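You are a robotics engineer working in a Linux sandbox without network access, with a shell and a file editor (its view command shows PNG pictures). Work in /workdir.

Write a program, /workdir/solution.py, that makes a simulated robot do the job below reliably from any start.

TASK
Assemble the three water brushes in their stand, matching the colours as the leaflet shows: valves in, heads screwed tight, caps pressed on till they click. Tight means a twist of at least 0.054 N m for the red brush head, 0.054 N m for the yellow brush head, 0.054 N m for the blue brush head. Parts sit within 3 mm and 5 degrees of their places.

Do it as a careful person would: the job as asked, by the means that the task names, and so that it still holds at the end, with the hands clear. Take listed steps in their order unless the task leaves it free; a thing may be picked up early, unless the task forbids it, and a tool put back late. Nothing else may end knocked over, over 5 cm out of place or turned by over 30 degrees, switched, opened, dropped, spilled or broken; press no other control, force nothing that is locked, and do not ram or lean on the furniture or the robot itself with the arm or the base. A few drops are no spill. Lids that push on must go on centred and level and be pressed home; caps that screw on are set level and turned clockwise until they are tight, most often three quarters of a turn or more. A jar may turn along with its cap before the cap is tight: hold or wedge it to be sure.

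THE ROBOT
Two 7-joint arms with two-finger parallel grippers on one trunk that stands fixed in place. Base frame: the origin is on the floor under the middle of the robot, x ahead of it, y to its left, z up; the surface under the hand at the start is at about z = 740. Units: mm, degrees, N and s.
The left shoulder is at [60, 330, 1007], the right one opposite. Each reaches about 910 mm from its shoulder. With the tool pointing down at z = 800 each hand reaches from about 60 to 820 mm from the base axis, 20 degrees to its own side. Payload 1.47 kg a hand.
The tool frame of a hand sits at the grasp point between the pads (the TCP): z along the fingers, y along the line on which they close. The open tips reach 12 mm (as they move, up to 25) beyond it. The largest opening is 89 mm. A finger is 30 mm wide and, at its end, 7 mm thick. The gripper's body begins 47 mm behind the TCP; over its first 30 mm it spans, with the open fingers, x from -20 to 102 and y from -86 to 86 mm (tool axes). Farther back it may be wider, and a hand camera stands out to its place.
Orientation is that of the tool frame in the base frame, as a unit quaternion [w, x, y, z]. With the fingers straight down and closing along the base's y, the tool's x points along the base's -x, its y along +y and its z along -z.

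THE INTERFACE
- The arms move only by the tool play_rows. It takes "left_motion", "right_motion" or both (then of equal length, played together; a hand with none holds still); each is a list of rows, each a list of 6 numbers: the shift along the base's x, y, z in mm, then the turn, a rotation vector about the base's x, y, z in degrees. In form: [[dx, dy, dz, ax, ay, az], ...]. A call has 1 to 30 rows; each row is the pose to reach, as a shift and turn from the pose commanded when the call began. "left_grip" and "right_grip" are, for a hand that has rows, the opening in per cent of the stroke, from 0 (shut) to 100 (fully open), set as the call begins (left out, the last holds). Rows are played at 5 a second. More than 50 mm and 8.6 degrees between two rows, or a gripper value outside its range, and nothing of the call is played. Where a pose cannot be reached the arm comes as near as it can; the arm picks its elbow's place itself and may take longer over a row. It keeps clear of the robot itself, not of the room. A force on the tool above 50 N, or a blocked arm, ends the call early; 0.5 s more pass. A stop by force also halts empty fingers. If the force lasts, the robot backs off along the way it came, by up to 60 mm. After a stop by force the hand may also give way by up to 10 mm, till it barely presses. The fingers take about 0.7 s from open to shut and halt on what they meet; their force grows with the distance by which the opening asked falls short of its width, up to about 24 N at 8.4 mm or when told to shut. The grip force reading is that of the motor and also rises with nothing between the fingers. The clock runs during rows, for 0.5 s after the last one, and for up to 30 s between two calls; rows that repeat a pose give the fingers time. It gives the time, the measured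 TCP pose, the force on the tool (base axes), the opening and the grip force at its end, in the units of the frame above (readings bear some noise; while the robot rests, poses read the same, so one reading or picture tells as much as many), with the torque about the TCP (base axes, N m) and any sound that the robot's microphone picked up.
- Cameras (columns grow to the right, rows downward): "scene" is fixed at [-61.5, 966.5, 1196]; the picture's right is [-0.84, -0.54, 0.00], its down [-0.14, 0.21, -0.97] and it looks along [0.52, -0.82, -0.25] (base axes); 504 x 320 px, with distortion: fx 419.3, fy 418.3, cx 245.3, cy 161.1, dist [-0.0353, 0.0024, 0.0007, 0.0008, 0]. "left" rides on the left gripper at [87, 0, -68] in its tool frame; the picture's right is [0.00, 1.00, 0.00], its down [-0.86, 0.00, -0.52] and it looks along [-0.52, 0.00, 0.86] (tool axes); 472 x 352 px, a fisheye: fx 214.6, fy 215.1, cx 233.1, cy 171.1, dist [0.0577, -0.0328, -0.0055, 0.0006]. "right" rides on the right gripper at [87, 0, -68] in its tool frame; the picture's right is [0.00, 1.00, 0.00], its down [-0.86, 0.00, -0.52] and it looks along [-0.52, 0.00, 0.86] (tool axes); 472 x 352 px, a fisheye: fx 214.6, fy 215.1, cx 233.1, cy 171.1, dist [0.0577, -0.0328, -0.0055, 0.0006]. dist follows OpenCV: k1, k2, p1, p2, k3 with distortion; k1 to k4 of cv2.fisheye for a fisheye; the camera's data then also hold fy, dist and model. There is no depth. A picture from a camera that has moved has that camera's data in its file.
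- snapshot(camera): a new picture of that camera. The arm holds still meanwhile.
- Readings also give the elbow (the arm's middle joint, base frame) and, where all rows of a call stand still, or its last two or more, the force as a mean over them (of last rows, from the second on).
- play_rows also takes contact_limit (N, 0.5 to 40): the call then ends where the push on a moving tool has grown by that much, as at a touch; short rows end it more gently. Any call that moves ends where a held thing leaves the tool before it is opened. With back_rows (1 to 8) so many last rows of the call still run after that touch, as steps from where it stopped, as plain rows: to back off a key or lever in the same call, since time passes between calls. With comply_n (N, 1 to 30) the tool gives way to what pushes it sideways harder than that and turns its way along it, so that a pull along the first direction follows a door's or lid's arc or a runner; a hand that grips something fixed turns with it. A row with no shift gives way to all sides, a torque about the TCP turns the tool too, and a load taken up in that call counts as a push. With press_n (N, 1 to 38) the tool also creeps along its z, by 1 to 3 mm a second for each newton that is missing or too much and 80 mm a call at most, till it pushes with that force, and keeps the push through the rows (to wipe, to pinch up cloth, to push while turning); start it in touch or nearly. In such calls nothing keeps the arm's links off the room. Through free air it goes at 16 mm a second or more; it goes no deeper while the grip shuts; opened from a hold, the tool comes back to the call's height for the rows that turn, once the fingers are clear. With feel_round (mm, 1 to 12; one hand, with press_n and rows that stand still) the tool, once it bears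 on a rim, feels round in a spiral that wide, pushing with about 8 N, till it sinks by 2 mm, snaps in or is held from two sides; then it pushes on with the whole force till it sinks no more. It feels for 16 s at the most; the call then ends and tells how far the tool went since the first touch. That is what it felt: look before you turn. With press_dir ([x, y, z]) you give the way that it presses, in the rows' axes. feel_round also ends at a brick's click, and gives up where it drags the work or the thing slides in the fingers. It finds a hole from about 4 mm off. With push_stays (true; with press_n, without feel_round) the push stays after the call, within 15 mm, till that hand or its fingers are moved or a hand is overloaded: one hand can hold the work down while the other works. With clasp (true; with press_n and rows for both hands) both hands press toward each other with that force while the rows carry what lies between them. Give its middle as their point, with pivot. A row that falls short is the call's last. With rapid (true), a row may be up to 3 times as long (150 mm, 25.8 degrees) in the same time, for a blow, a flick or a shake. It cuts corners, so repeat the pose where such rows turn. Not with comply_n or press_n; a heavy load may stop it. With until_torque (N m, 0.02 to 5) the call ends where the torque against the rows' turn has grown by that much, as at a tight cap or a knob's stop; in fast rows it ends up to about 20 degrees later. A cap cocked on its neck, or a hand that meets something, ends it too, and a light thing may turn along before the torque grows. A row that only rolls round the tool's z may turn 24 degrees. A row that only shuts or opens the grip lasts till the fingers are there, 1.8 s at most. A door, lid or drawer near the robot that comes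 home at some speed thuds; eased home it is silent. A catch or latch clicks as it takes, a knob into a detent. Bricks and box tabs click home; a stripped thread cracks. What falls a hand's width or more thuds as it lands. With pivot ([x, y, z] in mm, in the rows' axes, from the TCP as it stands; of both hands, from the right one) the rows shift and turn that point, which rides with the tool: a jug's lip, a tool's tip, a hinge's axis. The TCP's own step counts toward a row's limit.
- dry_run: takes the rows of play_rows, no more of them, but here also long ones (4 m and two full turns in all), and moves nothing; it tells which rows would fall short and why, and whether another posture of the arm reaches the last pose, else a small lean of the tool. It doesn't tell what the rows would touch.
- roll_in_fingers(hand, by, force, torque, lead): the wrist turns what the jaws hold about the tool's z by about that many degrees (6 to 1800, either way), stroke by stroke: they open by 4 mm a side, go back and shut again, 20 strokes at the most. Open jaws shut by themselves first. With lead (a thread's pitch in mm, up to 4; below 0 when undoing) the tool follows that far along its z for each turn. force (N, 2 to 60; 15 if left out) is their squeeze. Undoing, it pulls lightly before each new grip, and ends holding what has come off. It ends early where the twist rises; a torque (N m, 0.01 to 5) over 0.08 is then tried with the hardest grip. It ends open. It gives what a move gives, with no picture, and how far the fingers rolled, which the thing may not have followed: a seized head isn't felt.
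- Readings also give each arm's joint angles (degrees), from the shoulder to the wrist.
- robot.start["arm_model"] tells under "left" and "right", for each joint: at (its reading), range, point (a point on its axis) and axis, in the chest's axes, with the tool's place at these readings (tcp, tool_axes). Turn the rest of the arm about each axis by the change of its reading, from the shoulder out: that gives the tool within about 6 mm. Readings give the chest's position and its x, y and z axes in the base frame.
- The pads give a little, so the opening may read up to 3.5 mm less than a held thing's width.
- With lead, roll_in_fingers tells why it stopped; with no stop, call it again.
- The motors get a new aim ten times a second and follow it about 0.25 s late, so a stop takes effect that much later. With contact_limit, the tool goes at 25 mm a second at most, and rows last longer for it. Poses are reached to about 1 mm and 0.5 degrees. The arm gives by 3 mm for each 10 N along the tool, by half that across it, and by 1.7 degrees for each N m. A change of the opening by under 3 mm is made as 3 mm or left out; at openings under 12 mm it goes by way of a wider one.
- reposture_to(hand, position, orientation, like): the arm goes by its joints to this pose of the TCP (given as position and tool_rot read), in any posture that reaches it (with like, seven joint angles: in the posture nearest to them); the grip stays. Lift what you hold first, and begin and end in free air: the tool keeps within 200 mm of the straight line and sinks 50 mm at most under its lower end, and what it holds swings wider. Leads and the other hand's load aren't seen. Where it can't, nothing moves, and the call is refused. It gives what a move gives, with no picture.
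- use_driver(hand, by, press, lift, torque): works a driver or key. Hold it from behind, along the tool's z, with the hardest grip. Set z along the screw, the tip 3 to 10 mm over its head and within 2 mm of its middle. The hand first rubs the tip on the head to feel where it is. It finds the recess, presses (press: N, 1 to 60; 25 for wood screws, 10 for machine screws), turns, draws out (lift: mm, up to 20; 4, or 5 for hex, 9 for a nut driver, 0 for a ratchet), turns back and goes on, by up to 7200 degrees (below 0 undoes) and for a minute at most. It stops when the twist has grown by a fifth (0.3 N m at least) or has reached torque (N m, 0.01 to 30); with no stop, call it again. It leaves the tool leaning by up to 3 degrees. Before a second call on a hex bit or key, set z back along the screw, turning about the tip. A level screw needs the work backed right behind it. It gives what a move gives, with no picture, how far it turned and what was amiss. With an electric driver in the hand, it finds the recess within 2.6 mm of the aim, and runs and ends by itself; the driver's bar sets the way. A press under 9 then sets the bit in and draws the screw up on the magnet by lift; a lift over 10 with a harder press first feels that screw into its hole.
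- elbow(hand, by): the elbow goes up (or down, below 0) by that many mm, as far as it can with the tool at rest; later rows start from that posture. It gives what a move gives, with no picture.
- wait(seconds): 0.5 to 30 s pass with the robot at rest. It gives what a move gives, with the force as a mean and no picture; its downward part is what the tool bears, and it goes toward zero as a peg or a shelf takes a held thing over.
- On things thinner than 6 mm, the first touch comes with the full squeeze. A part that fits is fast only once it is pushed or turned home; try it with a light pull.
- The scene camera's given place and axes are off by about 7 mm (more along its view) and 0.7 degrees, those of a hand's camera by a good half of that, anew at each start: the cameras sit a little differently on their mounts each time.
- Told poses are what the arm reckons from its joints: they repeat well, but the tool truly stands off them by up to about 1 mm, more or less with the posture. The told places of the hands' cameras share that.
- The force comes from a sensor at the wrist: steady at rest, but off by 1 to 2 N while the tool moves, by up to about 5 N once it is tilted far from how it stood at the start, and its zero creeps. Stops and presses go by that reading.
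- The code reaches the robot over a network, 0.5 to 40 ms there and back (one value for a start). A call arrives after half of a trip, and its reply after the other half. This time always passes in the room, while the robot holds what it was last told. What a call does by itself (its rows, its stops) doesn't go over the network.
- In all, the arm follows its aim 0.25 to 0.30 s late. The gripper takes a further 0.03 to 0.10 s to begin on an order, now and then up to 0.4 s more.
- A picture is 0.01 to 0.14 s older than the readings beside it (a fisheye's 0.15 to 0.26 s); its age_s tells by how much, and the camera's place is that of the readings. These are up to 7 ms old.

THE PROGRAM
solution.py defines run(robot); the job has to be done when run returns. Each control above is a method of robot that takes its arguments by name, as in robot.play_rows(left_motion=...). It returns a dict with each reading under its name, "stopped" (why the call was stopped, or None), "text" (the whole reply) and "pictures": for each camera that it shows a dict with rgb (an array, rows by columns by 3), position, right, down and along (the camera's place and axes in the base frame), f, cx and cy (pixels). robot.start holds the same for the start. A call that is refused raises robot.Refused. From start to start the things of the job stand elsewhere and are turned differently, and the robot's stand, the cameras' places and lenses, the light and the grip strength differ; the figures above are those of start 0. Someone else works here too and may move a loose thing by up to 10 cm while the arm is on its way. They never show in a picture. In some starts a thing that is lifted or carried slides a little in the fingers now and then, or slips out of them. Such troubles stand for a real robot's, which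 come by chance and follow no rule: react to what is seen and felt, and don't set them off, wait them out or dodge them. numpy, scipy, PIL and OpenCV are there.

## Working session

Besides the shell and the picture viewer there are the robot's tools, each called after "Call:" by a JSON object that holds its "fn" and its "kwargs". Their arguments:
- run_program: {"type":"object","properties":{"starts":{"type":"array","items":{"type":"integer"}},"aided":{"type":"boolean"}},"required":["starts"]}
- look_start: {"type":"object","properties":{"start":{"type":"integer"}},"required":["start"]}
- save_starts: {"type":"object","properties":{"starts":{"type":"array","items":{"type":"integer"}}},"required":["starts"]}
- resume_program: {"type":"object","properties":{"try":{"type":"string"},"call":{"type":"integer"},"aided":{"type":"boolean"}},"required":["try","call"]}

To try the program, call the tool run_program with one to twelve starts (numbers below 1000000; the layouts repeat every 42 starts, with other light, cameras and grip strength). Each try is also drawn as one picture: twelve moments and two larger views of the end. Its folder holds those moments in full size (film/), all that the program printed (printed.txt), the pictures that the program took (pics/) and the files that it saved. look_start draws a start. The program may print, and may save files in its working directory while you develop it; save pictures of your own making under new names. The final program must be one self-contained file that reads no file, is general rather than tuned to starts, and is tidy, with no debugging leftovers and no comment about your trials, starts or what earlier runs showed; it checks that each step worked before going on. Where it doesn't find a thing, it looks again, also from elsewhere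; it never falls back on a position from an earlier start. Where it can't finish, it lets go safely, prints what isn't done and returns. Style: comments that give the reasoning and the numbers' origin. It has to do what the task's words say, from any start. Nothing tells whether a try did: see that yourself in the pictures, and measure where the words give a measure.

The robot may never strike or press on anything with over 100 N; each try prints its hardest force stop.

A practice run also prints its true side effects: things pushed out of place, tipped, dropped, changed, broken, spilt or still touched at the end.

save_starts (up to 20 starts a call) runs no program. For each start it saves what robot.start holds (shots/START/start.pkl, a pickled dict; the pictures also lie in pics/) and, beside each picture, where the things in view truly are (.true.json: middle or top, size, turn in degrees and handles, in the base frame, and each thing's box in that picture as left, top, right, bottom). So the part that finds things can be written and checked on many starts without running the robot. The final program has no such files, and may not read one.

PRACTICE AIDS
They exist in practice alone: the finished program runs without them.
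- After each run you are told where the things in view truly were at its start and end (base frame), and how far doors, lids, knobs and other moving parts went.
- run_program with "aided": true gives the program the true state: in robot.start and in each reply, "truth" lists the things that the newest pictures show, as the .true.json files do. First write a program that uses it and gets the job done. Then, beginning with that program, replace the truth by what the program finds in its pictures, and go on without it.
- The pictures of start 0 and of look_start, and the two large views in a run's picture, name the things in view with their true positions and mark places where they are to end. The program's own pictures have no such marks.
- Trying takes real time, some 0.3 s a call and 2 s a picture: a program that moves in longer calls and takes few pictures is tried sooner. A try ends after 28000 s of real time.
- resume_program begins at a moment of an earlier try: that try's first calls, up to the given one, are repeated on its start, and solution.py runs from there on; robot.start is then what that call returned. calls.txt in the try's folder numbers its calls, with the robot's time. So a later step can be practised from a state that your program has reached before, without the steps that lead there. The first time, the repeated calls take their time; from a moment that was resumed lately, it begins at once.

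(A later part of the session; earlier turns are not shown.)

Call:
{"fn": "run_program", "kwargs": {"starts": [1,5,6,7,8,9,10,11,12,13,16,35], "aided": true}}

```text
start 1: the program ran to its end; ended at 1072 s after 631 calls; force stops 0; side effects: none; picture: runs/021_start1/film.png
truly, at the start (base frame, mm): water brush stand middle [536.0, 79.0, 758.0], turned 8.0 degrees; red water brush barrel middle [611.0, 216.0, 768.0], turned -88.0 degrees; flow valve middle [697.0, 388.0, 751.0], turned 130.0 degrees; yellow water brush barrel middle [606.0, 340.0, 768.0], turned -88.0 degrees; flow valve middle [729.0, 186.0, 760.0], turned 179.0 degrees; blue water brush barrel middle [608.0, 278.0, 768.0], turned -88.0 degrees; flow valve middle [667.0, 182.0, 760.0], turned -101.0 degrees; red brush head middle [575.0, -238.0, 778.0], turned 36.0 degrees; red brush cap middle [679.0, -341.0, 750.0], turned 95.0 degrees; yellow brush head middle [684.0, -116.0, 759.0], turned 175.0 degrees; yellow brush cap middle [611.0, -161.0, 759.0], turned 111.0 degrees; blue brush head middle [751.0, -188.0, 749.0], turned 1.0 degrees; blue brush cap middle [639.0, -200.0, 759.0], turned 114.0 degrees; red painting shirt middle [562.0, -487.0, 762.0], its own corners (two of the hem, then the upper outer ends) [[542.0, -529.0, 741.0], [577.0, -494.0, 762.0], [496.0, -571.0, 743.0], [637.0, -519.0, 741.0]], the middle of its top edge [484.0, -387.0, 744.0], 24% lying open; water brush parts board middle [637.0, 279.0, 751.0], turned -88.0 degrees
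truly, at the end (base frame, mm): water brush stand middle [536.0, 79.0, 758.0], turned 8.0 degrees; red water brush barrel middle [480.0, 75.0, 799.0], turned -173.0 degrees; flow valve middle [591.0, 91.0, 851.0], turned -176.0 degrees; yellow water brush barrel middle [535.0, 83.0, 799.0], turned -174.0 degrees; flow valve middle [535.0, 83.0, 851.0], turned -131.0 degrees; blue water brush barrel middle [591.0, 91.0, 799.0], turned -173.0 degrees; flow valve middle [480.0, 75.0, 851.0], turned -142.0 degrees; red brush head middle [480.0, 75.0, 867.0], turned 81.0 degrees; red brush cap middle [480.0, 75.0, 890.0], turned -127.0 degrees; yellow brush head middle [535.0, 83.0, 868.0], turned -98.0 degrees; yellow brush cap middle [535.0, 83.0, 890.0], turned -110.0 degrees; blue brush head middle [591.0, 91.0, 870.0], turned 32.0 degrees; blue brush cap middle [591.0, 91.0, 890.0], turned -84.0 degrees; red painting shirt middle [562.0, -487.0, 762.0], its own corners (two of the hem, then the upper outer ends) [[542.0, -529.0, 741.0], [577.0, -494.0, 762.0], [496.0, -571.0, 743.0], [637.0, -519.0, 741.0]], the middle of its top edge [484.0, -387.0, 744.0], 24% lying open; water brush parts board middle [637.0, 279.0, 751.0], turned -88.0 degrees
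12 fast; clock 1072.2 real 1967 cpu 152

start 5: the program ran to its end; ended at 1419 s after 839 calls; force stops 0; side effects: none; picture: runs/021_start5/film.png
truly, at the start (base frame, mm): water brush stand middle [646.0, 93.0, 758.0], turned -179.0 degrees; red water brush barrel middle [664.0, 212.0, 768.0], turned -90.0 degrees; flow valve middle [845.0, 206.0, 746.0], turned -33.0 degrees; yellow water brush barrel middle [663.0, 336.0, 768.0], turned -90.0 degrees; flow valve middle [632.0, 372.0, 760.0], turned -102.0 degrees; blue water brush barrel middle [663.0, 274.0, 768.0], turned -90.0 degrees; flow valve middle [665.0, 178.0, 760.0], turned -61.0 degrees; red brush head middle [717.0, -119.0, 758.0], turned -26.0 degrees; red brush cap middle [687.0, -71.0, 756.0], turned 31.0 degrees; yellow brush head middle [639.0, -57.0, 750.0], turned 60.0 degrees; yellow brush cap middle [815.0, -206.0, 750.0], turned -7.0 degrees; blue brush head middle [568.0, -124.0, 752.0], turned 142.0 degrees; blue brush cap middle [696.0, -172.0, 759.0], turned -32.0 degrees; red painting shirt middle [612.0, -487.0, 762.0], its own corners (two of the hem, then the upper outer ends) [[592.0, -529.0, 741.0], [626.0, -494.0, 762.0], [545.0, -571.0, 743.0], [686.0, -519.0, 741.0]], the middle of its top edge [534.0, -387.0, 744.0], 24% lying open
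truly, at the end (base frame, mm): water brush stand middle [646.0, 93.0, 758.0], turned -179.0 degrees; red water brush barrel middle [702.0, 89.0, 799.0], turned 179.0 degrees; yellow water brush barrel middle [647.0, 89.0, 799.0], turned 179.0 degrees; blue water brush barrel middle [590.0, 88.0, 799.0], turned 179.0 degrees; red brush head middle [702.0, 89.0, 867.0], turned -127.0 degrees; red brush cap middle [702.0, 89.0, 890.0], turned 159.0 degrees; yellow brush head middle [647.0, 89.0, 868.0], turned 8.0 degrees; yellow brush cap middle [647.0, 89.0, 890.0], turned 121.0 degrees; blue brush head middle [590.0, 88.0, 870.0], turned -117.0 degrees; blue brush cap middle [590.0, 88.0, 890.0], turned -169.0 degrees; red painting shirt middle [612.0, -487.0, 762.0], its own corners (two of the hem, then the upper outer ends) [[592.0, -529.0, 741.0], [626.0, -494.0, 762.0], [545.0, -571.0, 743.0], [686.0, -519.0, 741.0]], the middle of its top edge [534.0, -387.0, 744.0], 24% lying open
12 fast; clock 1419.3 real 2527 cpu 232

start 6: the program ran to its end; ended at 1200 s after 629 calls; force stops 0; side effects: none; picture: runs/021_start6/film.png
truly, at the start (base frame, mm): water brush stand middle [675.0, 47.0, 758.0], turned -160.0 degrees; red water brush barrel middle [669.0, 225.0, 768.0], turned -110.0 degrees; yellow water brush barrel middle [712.0, 341.0, 768.0], turned -110.0 degrees; blue water brush barrel middle [690.0, 283.0, 768.0], turned -110.0 degrees; flow valve middle [736.0, 191.0, 760.0], turned 171.0 degrees; red brush head middle [693.0, -276.0, 759.0], turned -41.0 degrees; red brush cap middle [732.0, -121.0, 759.0], turned -45.0 degrees; yellow brush head middle [640.0, -143.0, 759.0], turned -53.0 degrees; yellow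 brush cap middle [667.0, -213.0, 759.0], turned -41.0 degrees; blue brush head middle [738.0, -170.0, 759.0], turned -66.0 degrees; blue brush cap middle [917.0, -199.0, 750.0], turned 4.0 degrees; water brush parts board middle [717.0, 273.0, 751.0], turned -110.0 degrees
truly, at the end (base frame, mm): water brush stand middle [675.0, 47.0, 758.0], turned -160.0 degrees; red water brush barrel middle [729.0, 64.0, 799.0], turned -159.0 degrees; flow valve middle [829.0, 347.0, 751.0], turned 138.0 degrees; yellow water brush barrel middle [712.0, 341.0, 768.0], turned -110.0 degrees; blue water brush barrel middle [624.0, 24.0, 799.0], turned -163.0 degrees; flow valve middle [736.0, 191.0, 760.0], turned 171.0 degrees; red brush head middle [695.0, -275.0, 758.0], turned 39.0 degrees; red brush cap middle [728.0, -118.0, 759.0], turned 135.0 degrees; yellow brush head middle [641.0, -145.0, 759.0], turned -45.0 degrees; yellow brush cap middle [669.0, -214.0, 759.0], turned -41.0 degrees; blue brush head middle [624.0, 24.0, 870.0], turned -118.0 degrees; blue brush cap middle [917.0, -199.0, 750.0], turned 4.0 degrees; red painting shirt middle [662.0, -487.0, 762.0], its own corners (two of the hem, then the upper outer ends) [[642.0, -529.0, 741.0], [676.0, -494.0, 762.0], [595.0, -571.0, 743.0], [736.0, -519.0, 741.0]], the middle of its top edge [584.0, -387.0, 744.0], 24% lying open
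3 fast; clock 1200.0 real 2339 cpu 509

start 7: the program ran to its end; ended at 1165 s after 707 calls; force stops 0; side effects: none; picture: runs/021_start7/film.png
truly, at the start (base frame, mm): water brush stand middle [529.0, -107.0, 758.0], turned 100.0 degrees; red water brush barrel middle [591.0, 68.0, 768.0], turned -90.0 degrees; flow valve middle [676.0, 123.0, 760.0], turned -89.0 degrees; yellow water brush barrel middle [591.0, 192.0, 768.0], turned -90.0 degrees; flow valve middle [604.0, 225.0, 760.0], turned 145.0 degrees; blue water brush barrel middle [591.0, 130.0, 768.0], turned -90.0 degrees; flow valve middle [729.0, 113.0, 751.0], turned 40.0 degrees; red brush head middle [450.0, -350.0, 750.0], turned -172.0 degrees; red brush cap middle [619.0, -426.0, 759.0], turned 77.0 degrees; yellow brush head middle [646.0, -289.0, 759.0], turned 16.0 degrees; yellow brush cap middle [645.0, -364.0, 759.0], turned -103.0 degrees; blue brush head middle [730.0, -326.0, 759.0], turned -10.0 degrees; blue brush cap middle [457.0, -239.0, 750.0], turned 177.0 degrees; water brush parts board middle [620.0, 130.0, 751.0], turned -90.0 degrees; water brush parts board middle [635.0, -330.0, 748.0], turned -90.0 degrees
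truly, at the end (base frame, mm): water brush stand middle [529.0, -107.0, 758.0], turned 100.0 degrees; red water brush barrel middle [534.0, -163.0, 799.0], turned -82.0 degrees; flow valve middle [535.0, -163.0, 851.0], turned -123.0 degrees; yellow water brush barrel middle [525.0, -107.0, 799.0], turned -82.0 degrees; flow valve middle [525.0, -107.0, 851.0], turned 152.0 degrees; blue water brush barrel middle [515.0, -53.0, 799.0], turned -82.0 degrees; flow valve middle [515.0, -53.0, 851.0], turned -7.0 degrees; red brush head middle [534.0, -163.0, 867.0], turned -98.0 degrees; red brush cap middle [534.0, -163.0, 890.0], turned -119.0 degrees; yellow brush head middle [525.0, -107.0, 868.0], turned -130.0 degrees; yellow brush cap middle [525.0, -107.0, 890.0], turned -168.0 degrees; blue brush head middle [515.0, -53.0, 870.0], turned -21.0 degrees; blue brush cap middle [515.0, -53.0, 890.0], turned -58.0 degrees; red painting shirt middle [562.0, -637.0, 762.0], its own corners (two of the hem, then the upper outer ends) [[542.0, -679.0, 741.0], [577.0, -644.0, 762.0], [496.0, -721.0, 743.0], [637.0, -669.0, 741.0]], the middle of its top edge [484.0, -537.0, 744.0], 24% lying open; water brush parts board middle [635.0, -330.0, 748.0], turned -90.0 degrees
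12 fast; clock 1164.9 real 2196 cpu 167

start 8: the program ran to its end; ended at 1716 s after 1034 calls; force stops 0; side effects: none; picture: runs/021_start8/film.png
truly, at the start (base frame, mm): water brush stand middle [549.0, -52.0, 758.0], turned -166.0 degrees; red water brush barrel middle [603.0, 173.0, 768.0], turned -98.0 degrees; yellow water brush barrel middle [620.0, 295.0, 768.0], turned -98.0 degrees; blue water brush barrel middle [612.0, 234.0, 768.0], turned -98.0 degrees; flow valve middle [680.0, 186.0, 760.0], turned 88.0 degrees; red brush head middle [654.0, -326.0, 759.0], turned 18.0 degrees; red brush cap middle [727.0, -288.0, 759.0], turned -83.0 degrees; yellow brush head middle [619.0, -316.0, 759.0], turned 103.0 degrees; yellow brush cap middle [759.0, -161.0, 750.0], turned -8.0 degrees; blue brush head middle [697.0, -170.0, 759.0], turned -154.0 degrees; blue brush cap middle [557.0, -298.0, 759.0], turned 166.0 degrees; water brush parts board middle [640.0, 230.0, 751.0], turned -98.0 degrees; water brush parts board middle [630.0, -245.0, 748.0], turned -97.0 degrees; red painting shirt middle [562.0, -537.0, 762.0], its own corners (two of the hem, then the upper outer ends) [[542.0, -579.0, 741.0], [577.0, -544.0, 762.0], [496.0, -621.0, 743.0], [637.0, -569.0, 741.0]], the middle of its top edge [484.0, -437.0, 744.0], 24% lying open
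truly, at the end (base frame, mm): water brush stand middle [549.0, -52.0, 758.0], turned -166.0 degrees; red water brush barrel middle [604.0, -43.0, 799.0], turned -168.0 degrees; yellow water brush barrel middle [550.0, -56.0, 799.0], turned -168.0 degrees; blue water brush barrel middle [495.0, -70.0, 799.0], turned -168.0 degrees; red brush head middle [604.0, -43.0, 867.0], turned -92.0 degrees; red brush cap middle [604.0, -43.0, 890.0], turned -107.0 degrees; yellow brush head middle [550.0, -56.0, 868.0], turned -93.0 degrees; yellow brush cap middle [550.0, -56.0, 890.0], turned -151.0 degrees; blue brush head middle [495.0, -70.0, 870.0], turned -139.0 degrees; blue brush cap middle [495.0, -70.0, 890.0], turned -146.0 degrees; red painting shirt middle [562.0, -537.0, 762.0], its own corners (two of the hem, then the upper outer ends) [[542.0, -579.0, 741.0], [577.0, -544.0, 762.0], [496.0, -621.0, 743.0], [637.0, -569.0, 741.0]], the middle of its top edge [484.0, -437.0, 744.0], 24% lying open; water brush parts board middle [630.0, -245.0, 748.0], turned -97.0 degrees
12 fast; clock 1716.4 real 2933 cpu 293

start 9: the program ran to its end; ended at 444 s after 249 calls; force stops 0; side effects: none; picture: runs/021_start9/film.png
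truly, at the start (base frame, mm): water brush stand middle [646.0, -3.0, 758.0], turned 178.0 degrees; red water brush barrel middle [614.0, 230.0, 768.0], turned -93.0 degrees; flow valve middle [751.0, 446.0, 746.0], turned -4.0 degrees; yellow water brush barrel middle [622.0, 354.0, 768.0], turned -93.0 degrees; flow valve middle [690.0, 318.0, 760.0], turned 178.0 degrees; blue water brush barrel middle [618.0, 292.0, 768.0], turned -93.0 degrees; flow valve middle [705.0, 179.0, 751.0], turned 88.0 degrees; red brush head middle [759.0, -110.0, 758.0], turned 42.0 degrees; red brush cap middle [591.0, -90.0, 759.0], turned 81.0 degrees; yellow brush head middle [605.0, -374.0, 750.0], turned 82.0 degrees; yellow brush cap middle [589.0, -186.0, 759.0], turned 22.0 degrees; blue brush head middle [792.0, -23.0, 750.0], turned -131.0 degrees; blue brush cap middle [709.0, -350.0, 750.0], turned -63.0 degrees; water brush parts board middle [685.0, -180.0, 748.0], turned -90.0 degrees; water brush parts board middle [647.0, 291.0, 751.0], turned -93.0 degrees
truly, at the end (base frame, mm): water brush stand middle [646.0, -3.0, 758.0], turned 178.0 degrees; red water brush barrel middle [702.0, -8.0, 799.0], turned 178.0 degrees; flow valve middle [751.0, 446.0, 746.0], turned -4.0 degrees; yellow water brush barrel middle [622.0, 354.0, 768.0], turned -93.0 degrees; flow valve middle [690.0, 318.0, 760.0], turned 178.0 degrees; blue water brush barrel middle [618.0, 292.0, 768.0], turned -93.0 degrees; flow valve middle [705.0, 179.0, 751.0], turned 88.0 degrees; red brush head middle [759.0, -110.0, 758.0], turned 42.0 degrees; red brush cap middle [591.0, -90.0, 759.0], turned 81.0 degrees; yellow brush head middle [605.0, -374.0, 750.0], turned 82.0 degrees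; yellow brush cap middle [589.0, -186.0, 759.0], turned 22.0 degrees; blue brush head middle [792.0, -23.0, 750.0], turned -131.0 degrees; blue brush cap middle [709.0, -350.0, 750.0], turned -63.0 degrees; red painting shirt middle [612.0, -487.0, 762.0], its own corners (two of the hem, then the upper outer ends) [[592.0, -529.0, 741.0], [627.0, -494.0, 762.0], [546.0, -571.0, 743.0], [687.0, -519.0, 741.0]], the middle of its top edge [534.0, -387.0, 744.0], 24% lying open; water brush parts board middle [647.0, 291.0, 751.0], turned -93.0 degrees
0 fast; clock 443.9 real 853 cpu 140

start 10: the program ran to its end; ended at 1328 s after 796 calls; force stops 0; side effects: none; picture: runs/021_start10/film.png
truly, at the start (base frame, mm): water brush stand middle [601.0, 57.0, 758.0], turned -4.0 degrees; red water brush barrel middle [656.0, 168.0, 768.0], turned -90.0 degrees; yellow water brush barrel middle [656.0, 292.0, 768.0], turned -90.0 degrees; flow valve middle [653.0, 135.0, 760.0], turned 10.0 degrees; blue water brush barrel middle [656.0, 230.0, 768.0], turned -90.0 degrees; flow valve middle [781.0, 199.0, 760.0], turned -19.0 degrees; red brush head middle [759.0, -271.0, 759.0], turned 149.0 degrees; red brush cap middle [699.0, -288.0, 759.0], turned -76.0 degrees; yellow brush head middle [555.0, -154.0, 750.0], turned -176.0 degrees; yellow brush cap middle [685.0, -167.0, 759.0], turned 77.0 degrees; blue brush head middle [589.0, -251.0, 759.0], turned 82.0 degrees; blue brush cap middle [667.0, -224.0, 759.0], turned -43.0 degrees; red painting shirt middle [612.0, -537.0, 762.0], its own corners (two of the hem, then the upper outer ends) [[592.0, -579.0, 741.0], [627.0, -544.0, 762.0], [546.0, -621.0, 743.0], [687.0, -569.0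, 741.0]], the middle of its top edge [534.0, -437.0, 744.0], 24% lying open
truly, at the end (base frame, mm): water brush stand middle [601.0, 57.0, 758.0], turned -4.0 degrees; red water brush barrel middle [546.0, 65.0, 799.0], turned 175.0 degrees; yellow water brush barrel middle [601.0, 61.0, 799.0], turned 176.0 degrees; blue water brush barrel middle [657.0, 57.0, 799.0], turned 174.0 degrees; red brush head middle [546.0, 65.0, 867.0], turned -140.0 degrees; red brush cap middle [546.0, 65.0, 890.0], turned -127.0 degrees; yellow brush head middle [601.0, 61.0, 868.0], turned 112.0 degrees; yellow brush cap middle [601.0, 61.0, 890.0], turned -124.0 degrees; blue brush head middle [657.0, 57.0, 870.0], turned -128.0 degrees; blue brush cap middle [657.0, 57.0, 890.0], turned -99.0 degrees; red painting shirt middle [612.0, -537.0, 762.0], its own corners (two of the hem, then the upper outer ends) [[592.0, -579.0, 741.0], [627.0, -544.0, 762.0], [546.0, -621.0, 743.0], [687.0, -569.0, 741.0]], the middle of its top edge [534.0, -437.0, 744.0], 24% lying open
12 fast; clock 1328.2 real 2334 cpu 188

start 11: the program ran to its end; ended at 1084 s after 651 calls; force stops 0; side effects: none; picture: runs/021_start11/film.png
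truly, at the start (base frame, mm): water brush stand middle [556.0, 59.0, 758.0], turned 83.0 degrees; red water brush barrel middle [607.0, 221.0, 768.0], turned -90.0 degrees; flow valve middle [528.0, 304.0, 751.0], turned 37.0 degrees; yellow water brush barrel middle [607.0, 345.0, 768.0], turned -90.0 degrees; flow valve middle [735.0, 370.0, 760.0], turned -115.0 degrees; blue water brush barrel middle [607.0, 283.0, 768.0], turned -90.0 degrees; flow valve middle [652.0, 191.0, 760.0], turned -1.0 degrees; red brush head middle [701.0, -207.0, 758.0], turned 144.0 degrees; red brush cap middle [672.0, -134.0, 759.0], turned 13.0 degrees; yellow brush head middle [593.0, -135.0, 758.0], turned 159.0 degrees; yellow brush cap middle [713.0, -111.0, 759.0], turned -9.0 degrees; blue brush head middle [653.0, -210.0, 758.0], turned -85.0 degrees; blue brush cap middle [506.0, -115.0, 750.0], turned -176.0 degrees; water brush parts board middle [637.0, -182.0, 748.0], turned -91.0 degrees; water brush parts board middle [636.0, 283.0, 751.0], turned -90.0 degrees; red painting shirt middle [562.0, -487.0, 762.0], its own corners (two of the hem, then the upper outer ends) [[542.0, -529.0, 741.0], [577.0, -494.0, 762.0], [496.0, -571.0, 743.0], [637.0, -519.0, 741.0]], the middle of its top edge [484.0, -387.0, 744.0], 24% lying open
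truly, at the end (base frame, mm): water brush stand middle [556.0, 59.0, 758.0], turned 83.0 degrees; red water brush barrel middle [545.0, 4.0, 799.0], turned -99.0 degrees; flow valve middle [545.0, 4.0, 851.0], turned 39.0 degrees; yellow water brush barrel middle [552.0, 59.0, 799.0], turned -99.0 degrees; flow valve middle [559.0, 115.0, 851.0], turned -170.0 degrees; blue water brush barrel middle [559.0, 115.0, 799.0], turned -100.0 degrees; flow valve middle [552.0, 59.0, 851.0], turned 2.0 degrees; red brush head middle [545.0, 4.0, 867.0], turned -143.0 degrees; red brush cap middle [545.0, 4.0, 890.0], turned -126.0 degrees; yellow brush head middle [552.0, 59.0, 868.0], turned -172.0 degrees; yellow brush cap middle [552.0, 59.0, 890.0], turned -177.0 degrees; blue brush head middle [559.0, 115.0, 870.0], turned 156.0 degrees; blue brush cap middle [559.0, 115.0, 891.0], turned 67.0 degrees; red painting shirt middle [562.0, -487.0, 762.0], its own corners (two of the hem, then the upper outer ends) [[542.0, -529.0, 741.0], [577.0, -494.0, 762.0], [496.0, -571.0, 743.0], [637.0, -519.0, 741.0]], the middle of its top edge [484.0, -387.0, 744.0], 24% lying open; water brush parts board middle [636.0, 283.0, 751.0], turned -90.0 degrees
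12 fast; clock 1083.9 real 2050 cpu 159

start 12: the program ran to its end; ended at 1854 s after 1228 calls; force stops 0; side effects: none; picture: runs/021_start12/film.png
truly, at the start (base frame, mm): water brush stand middle [583.0, 13.0, 758.0], turned 68.0 degrees; red water brush barrel middle [605.0, 168.0, 768.0], turned -90.0 degrees; flow valve middle [802.0, 290.0, 746.0], turned -105.0 degrees; yellow water brush barrel middle [606.0, 292.0, 768.0], turned -90.0 degrees; flow valve middle [705.0, 138.0, 760.0], turned 114.0 degrees; blue water brush barrel middle [605.0, 230.0, 768.0], turned -90.0 degrees; red brush head middle [555.0, -208.0, 758.0], turned 72.0 degrees; red brush cap middle [550.0, -255.0, 759.0], turned -169.0 degrees; yellow brush head middle [750.0, -217.0, 749.0], turned 10.0 degrees; yellow brush cap middle [542.0, -147.0, 759.0], turned -43.0 degrees; blue brush head middle [767.0, -178.0, 749.0], turned 4.0 degrees; blue brush cap middle [721.0, -326.0, 758.0], turned 116.0 degrees; water brush parts board middle [635.0, -230.0, 748.0], turned -90.0 degrees; red painting shirt middle [562.0, -537.0, 762.0], its own corners (two of the hem, then the upper outer ends) [[542.0, -579.0, 741.0], [577.0, -544.0, 762.0], [496.0, -621.0, 743.0], [637.0, -569.0, 741.0]], the middle of its top edge [484.0, -437.0, 744.0], 24% lying open
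truly, at the end (base frame, mm): water brush stand middle [583.0, 13.0, 758.0], turned 68.0 degrees; red water brush barrel middle [558.0, -37.0, 799.0], turned -114.0 degrees; yellow water brush barrel middle [579.0, 15.0, 799.0], turned -112.0 degrees; flow valve middle [579.0, 15.0, 851.0], turned 82.0 degrees; blue water brush barrel middle [600.0, 67.0, 799.0], turned -112.0 degrees; red brush head middle [558.0, -37.0, 867.0], turned -95.0 degrees; red brush cap middle [558.0, -37.0, 890.0], turned -169.0 degrees; yellow brush head middle [750.0, -218.0, 749.0], turned 9.0 degrees; yellow brush cap middle [542.0, -147.0, 759.0], turned -43.0 degrees; blue brush head middle [770.0, -216.0, 749.0], turned -9.0 degrees; blue brush cap middle [721.0, -326.0, 758.0], turned 116.0 degrees; red painting shirt middle [562.0, -537.0, 762.0], its own corners (two of the hem, then the upper outer ends) [[542.0, -579.0, 741.0], [577.0, -544.0, 762.0], [496.0, -621.0, 743.0], [637.0, -569.0, 741.0]], the middle of its top edge [484.0, -437.0, 744.0], 24% lying open
8 fast; clock 1854.2 real 3144 cpu 323

start 13: the program ran to its end; ended at 1204 s after 683 calls; force stops 0; side effects: none; picture: runs/021_start13/film.png
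truly, at the start (base frame, mm): water brush stand middle [608.0, -126.0, 758.0], turned 178.0 degrees; red water brush barrel middle [610.0, 58.0, 768.0], turned -88.0 degrees; flow valve middle [702.0, 211.0, 760.0], turned 16.0 degrees; yellow water brush barrel middle [606.0, 182.0, 768.0], turned -88.0 degrees; flow valve middle [614.0, 148.0, 755.0], turned 91.0 degrees; blue water brush barrel middle [608.0, 120.0, 768.0], turned -88.0 degrees; flow valve middle [655.0, 108.0, 755.0], turned 101.0 degrees; red brush head middle [637.0, -334.0, 758.0], turned -140.0 degrees; red brush cap middle [631.0, -489.0, 750.0], turned -126.0 degrees; yellow brush head middle [615.0, -268.0, 758.0], turned -29.0 degrees; yellow brush cap middle [566.0, -338.0, 759.0], turned 8.0 degrees; blue brush head middle [544.0, -253.0, 758.0], turned -53.0 degrees; blue brush cap middle [726.0, -271.0, 759.0], turned 13.0 degrees; water brush parts board middle [637.0, 121.0, 751.0], turned -88.0 degrees; water brush parts board middle [631.0, -329.0, 748.0], turned -89.0 degrees
truly, at the end (base frame, mm): water brush stand middle [608.0, -126.0, 758.0], turned 178.0 degrees; red water brush barrel middle [664.0, -131.0, 799.0], turned 175.0 degrees; flow valve middle [608.0, -130.0, 851.0], turned 57.0 degrees; yellow water brush barrel middle [608.0, -130.0, 799.0], turned 176.0 degrees; flow valve middle [664.0, -132.0, 851.0], turned -89.0 degrees; blue water brush barrel middle [552.0, -128.0, 799.0], turned 176.0 degrees; flow valve middle [552.0, -127.0, 851.0], turned 138.0 degrees; red brush head middle [664.0, -131.0, 867.0], turned -95.0 degrees; red brush cap middle [664.0, -131.0, 891.0], turned -80.0 degrees; yellow brush head middle [608.0, -130.0, 868.0],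 turned -125.0 degrees; yellow brush cap middle [608.0, -130.0, 890.0], turned -66.0 degrees; blue brush head middle [552.0, -128.0, 870.0], turned -141.0 degrees; blue brush cap middle [552.0, -128.0, 890.0], turned -124.0 degrees; red painting shirt middle [562.0, -637.0, 762.0], its own corners (two of the hem, then the upper outer ends) [[542.0, -679.0, 741.0], [577.0, -644.0, 762.0], [496.0, -721.0, 743.0], [637.0, -669.0, 741.0]], the middle of its top edge [484.0, -537.0, 744.0], 24% lying open; water brush parts board middle [631.0, -329.0, 748.0], turned -89.0 degrees
12 fast; clock 1204.5 real 2171 cpu 171

start 16: the program ran to its end; ended at 1560 s after 942 calls; force stops 0; side effects: none; picture: runs/021_start16/film.png
truly, at the start (base frame, mm): water brush stand middle [564.0, -37.0, 758.0], turned -92.0 degrees; red water brush barrel middle [606.0, 118.0, 768.0], turned -90.0 degrees; flow valve middle [582.0, 295.0, 746.0], turned 0.0 degrees; yellow water brush barrel middle [606.0, 242.0, 768.0], turned -90.0 degrees; flow valve middle [596.0, 65.0, 746.0], turned 19.0 degrees; blue water brush barrel middle [606.0, 180.0, 768.0], turned -90.0 degrees; flow valve middle [691.0, 131.0, 760.0], turned 47.0 degrees; red brush head middle [570.0, -252.0, 758.0], turned -21.0 degrees; red brush cap middle [618.0, -251.0, 759.0], turned -29.0 degrees; yellow brush head middle [648.0, -311.0, 759.0], turned -1.0 degrees; yellow brush cap middle [718.0, -382.0, 759.0], turned -139.0 degrees; blue brush head middle [527.0, -343.0, 755.0], turned -121.0 degrees; blue brush cap middle [661.0, -256.0, 759.0], turned 144.0 degrees; water brush parts board middle [634.0, -321.0, 748.0], turned -93.0 degrees; water brush parts board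 middle [635.0, 180.0, 751.0], turned -90.0 degrees
truly, at the end (base frame, mm): water brush stand middle [564.0, -37.0, 758.0], turned -92.0 degrees; red water brush barrel middle [570.0, 19.0, 799.0], turned -95.0 degrees; flow valve middle [566.0, -93.0, 851.0], turned 169.0 degrees; yellow water brush barrel middle [568.0, -37.0, 799.0], turned -94.0 degrees; flow valve middle [568.0, -37.0, 851.0], turned 107.0 degrees; blue water brush barrel middle [566.0, -93.0, 799.0], turned -94.0 degrees; flow valve middle [570.0, 18.0, 851.0], turned -172.0 degrees; red brush head middle [570.0, 19.0, 867.0], turned -174.0 degrees; red brush cap middle [570.0, 19.0, 890.0], turned -154.0 degrees; yellow brush head middle [568.0, -37.0, 868.0], turned -164.0 degrees; yellow brush cap middle [568.0, -37.0, 890.0], turned -174.0 degrees; blue brush head middle [566.0, -93.0, 870.0], turned -147.0 degrees; blue brush cap middle [566.0, -93.0, 890.0], turned -155.0 degrees; red painting shirt middle [562.0, -587.0, 762.0], its own corners (two of the hem, then the upper outer ends) [[542.0, -629.0, 741.0], [577.0, -594.0, 762.0], [496.0, -671.0, 743.0], [637.0, -619.0, 741.0]], the middle of its top edge [484.0, -487.0, 744.0], 24% lying open; water brush parts board middle [634.0, -321.0, 748.0], turned -93.0 degrees
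12 fast; clock 1559.7 real 2738 cpu 268

start 35: the program ran to its end; ended at 1334 s after 799 calls; force stops 0; side effects: none; picture: runs/021_start35/film.png
truly, at the start (base frame, mm): water brush stand middle [641.0, -5.0, 758.0], turned -109.0 degrees; red water brush barrel middle [656.0, 168.0, 768.0], turned -90.0 degrees; flow valve middle [730.0, 339.0, 751.0], turned 44.0 degrees; yellow water brush barrel middle [656.0, 292.0, 768.0], turned -90.0 degrees; flow valve middle [617.0, 71.0, 746.0], turned 174.0 degrees; blue water brush barrel middle [656.0, 230.0, 768.0], turned -90.0 degrees; flow valve middle [568.0, 184.0, 746.0], turned -84.0 degrees; red brush head middle [639.0, -323.0, 758.0], turned 74.0 degrees; red brush cap middle [581.0, -346.0, 750.0], turned -84.0 degrees; yellow brush head middle [593.0, -125.0, 755.0], turned 167.0 degrees; yellow brush cap middle [775.0, -319.0, 759.0], turned 78.0 degrees; blue brush head middle [538.0, -304.0, 750.0], turned 21.0 degrees; blue brush cap middle [682.0, -236.0, 759.0], turned -151.0 degrees; water brush parts board middle [685.0, -230.0, 748.0], turned -90.0 degrees
truly, at the end (base frame, mm): water brush stand middle [641.0, -5.0, 758.0], turned -110.0 degrees; red water brush barrel middle [664.0, 47.0, 799.0], turned -110.0 degrees; yellow water brush barrel middle [645.0, -6.0, 799.0], turned -112.0 degrees; blue water brush barrel middle [626.0, -59.0, 799.0], turned -112.0 degrees; red brush head middle [664.0, 47.0, 867.0], turned -163.0 degrees; red brush cap middle [664.0, 47.0, 890.0], turned 172.0 degrees; yellow brush head middle [645.0, -6.0, 868.0], turned -127.0 degrees; yellow brush cap middle [645.0, -6.0, 890.0], turned -166.0 degrees; blue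 brush head middle [626.0, -59.0, 870.0], turned -41.0 degrees; blue brush cap middle [626.0, -59.0, 890.0], turned -136.0 degrees; red painting shirt middle [612.0, -537.0, 762.0], its own corners (two of the hem, then the upper outer ends) [[592.0, -579.0, 741.0], [627.0, -544.0, 762.0], [546.0, -621.0, 743.0], [687.0, -569.0, 741.0]], the middle of its top edge [534.0, -437.0, 744.0], 24% lying open
12 fast; clock 1333.7 real 2330 cpu 194
```

```bash
cd /workdir; ls; wc -l src/*; cat build.sh; ls runs | tail -20
```

```text
__pycache__
build.sh
exp
pics
runs
shots
solution.py
src
start0
tools
v
   124 src/a_base.py
   170 src/b_world.py
   117 src/c_arm.py
   264 src/d_motion.py
   112 src/e_view.py
   100 src/f_fit.py
   186 src/g_find.py
   191 src/h_parts.py
   222 src/i_plan.py
    84 src/j_survey.py
   137 src/k_pick.py
    99 src/l_put.py
    78 src/m_fasten.py
   132 src/n_job.py
  2016 total
#!/bin/sh
# build.sh [extra files]: concatenates src and the extras into solution.py
cd /workdir && cat src/*.py "$@" > solution.py && python -m py_compile solution.py && wc -l solution.py
019_start2
019_start3
020_start0
020_start1
020_start2
020_start3
020_start4
020_start5
021_start1
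021_start10
021_start11
021_start12
021_start13
021_start16
021_start35
021_start5
021_start6
021_start7
021_start8
021_start9
```

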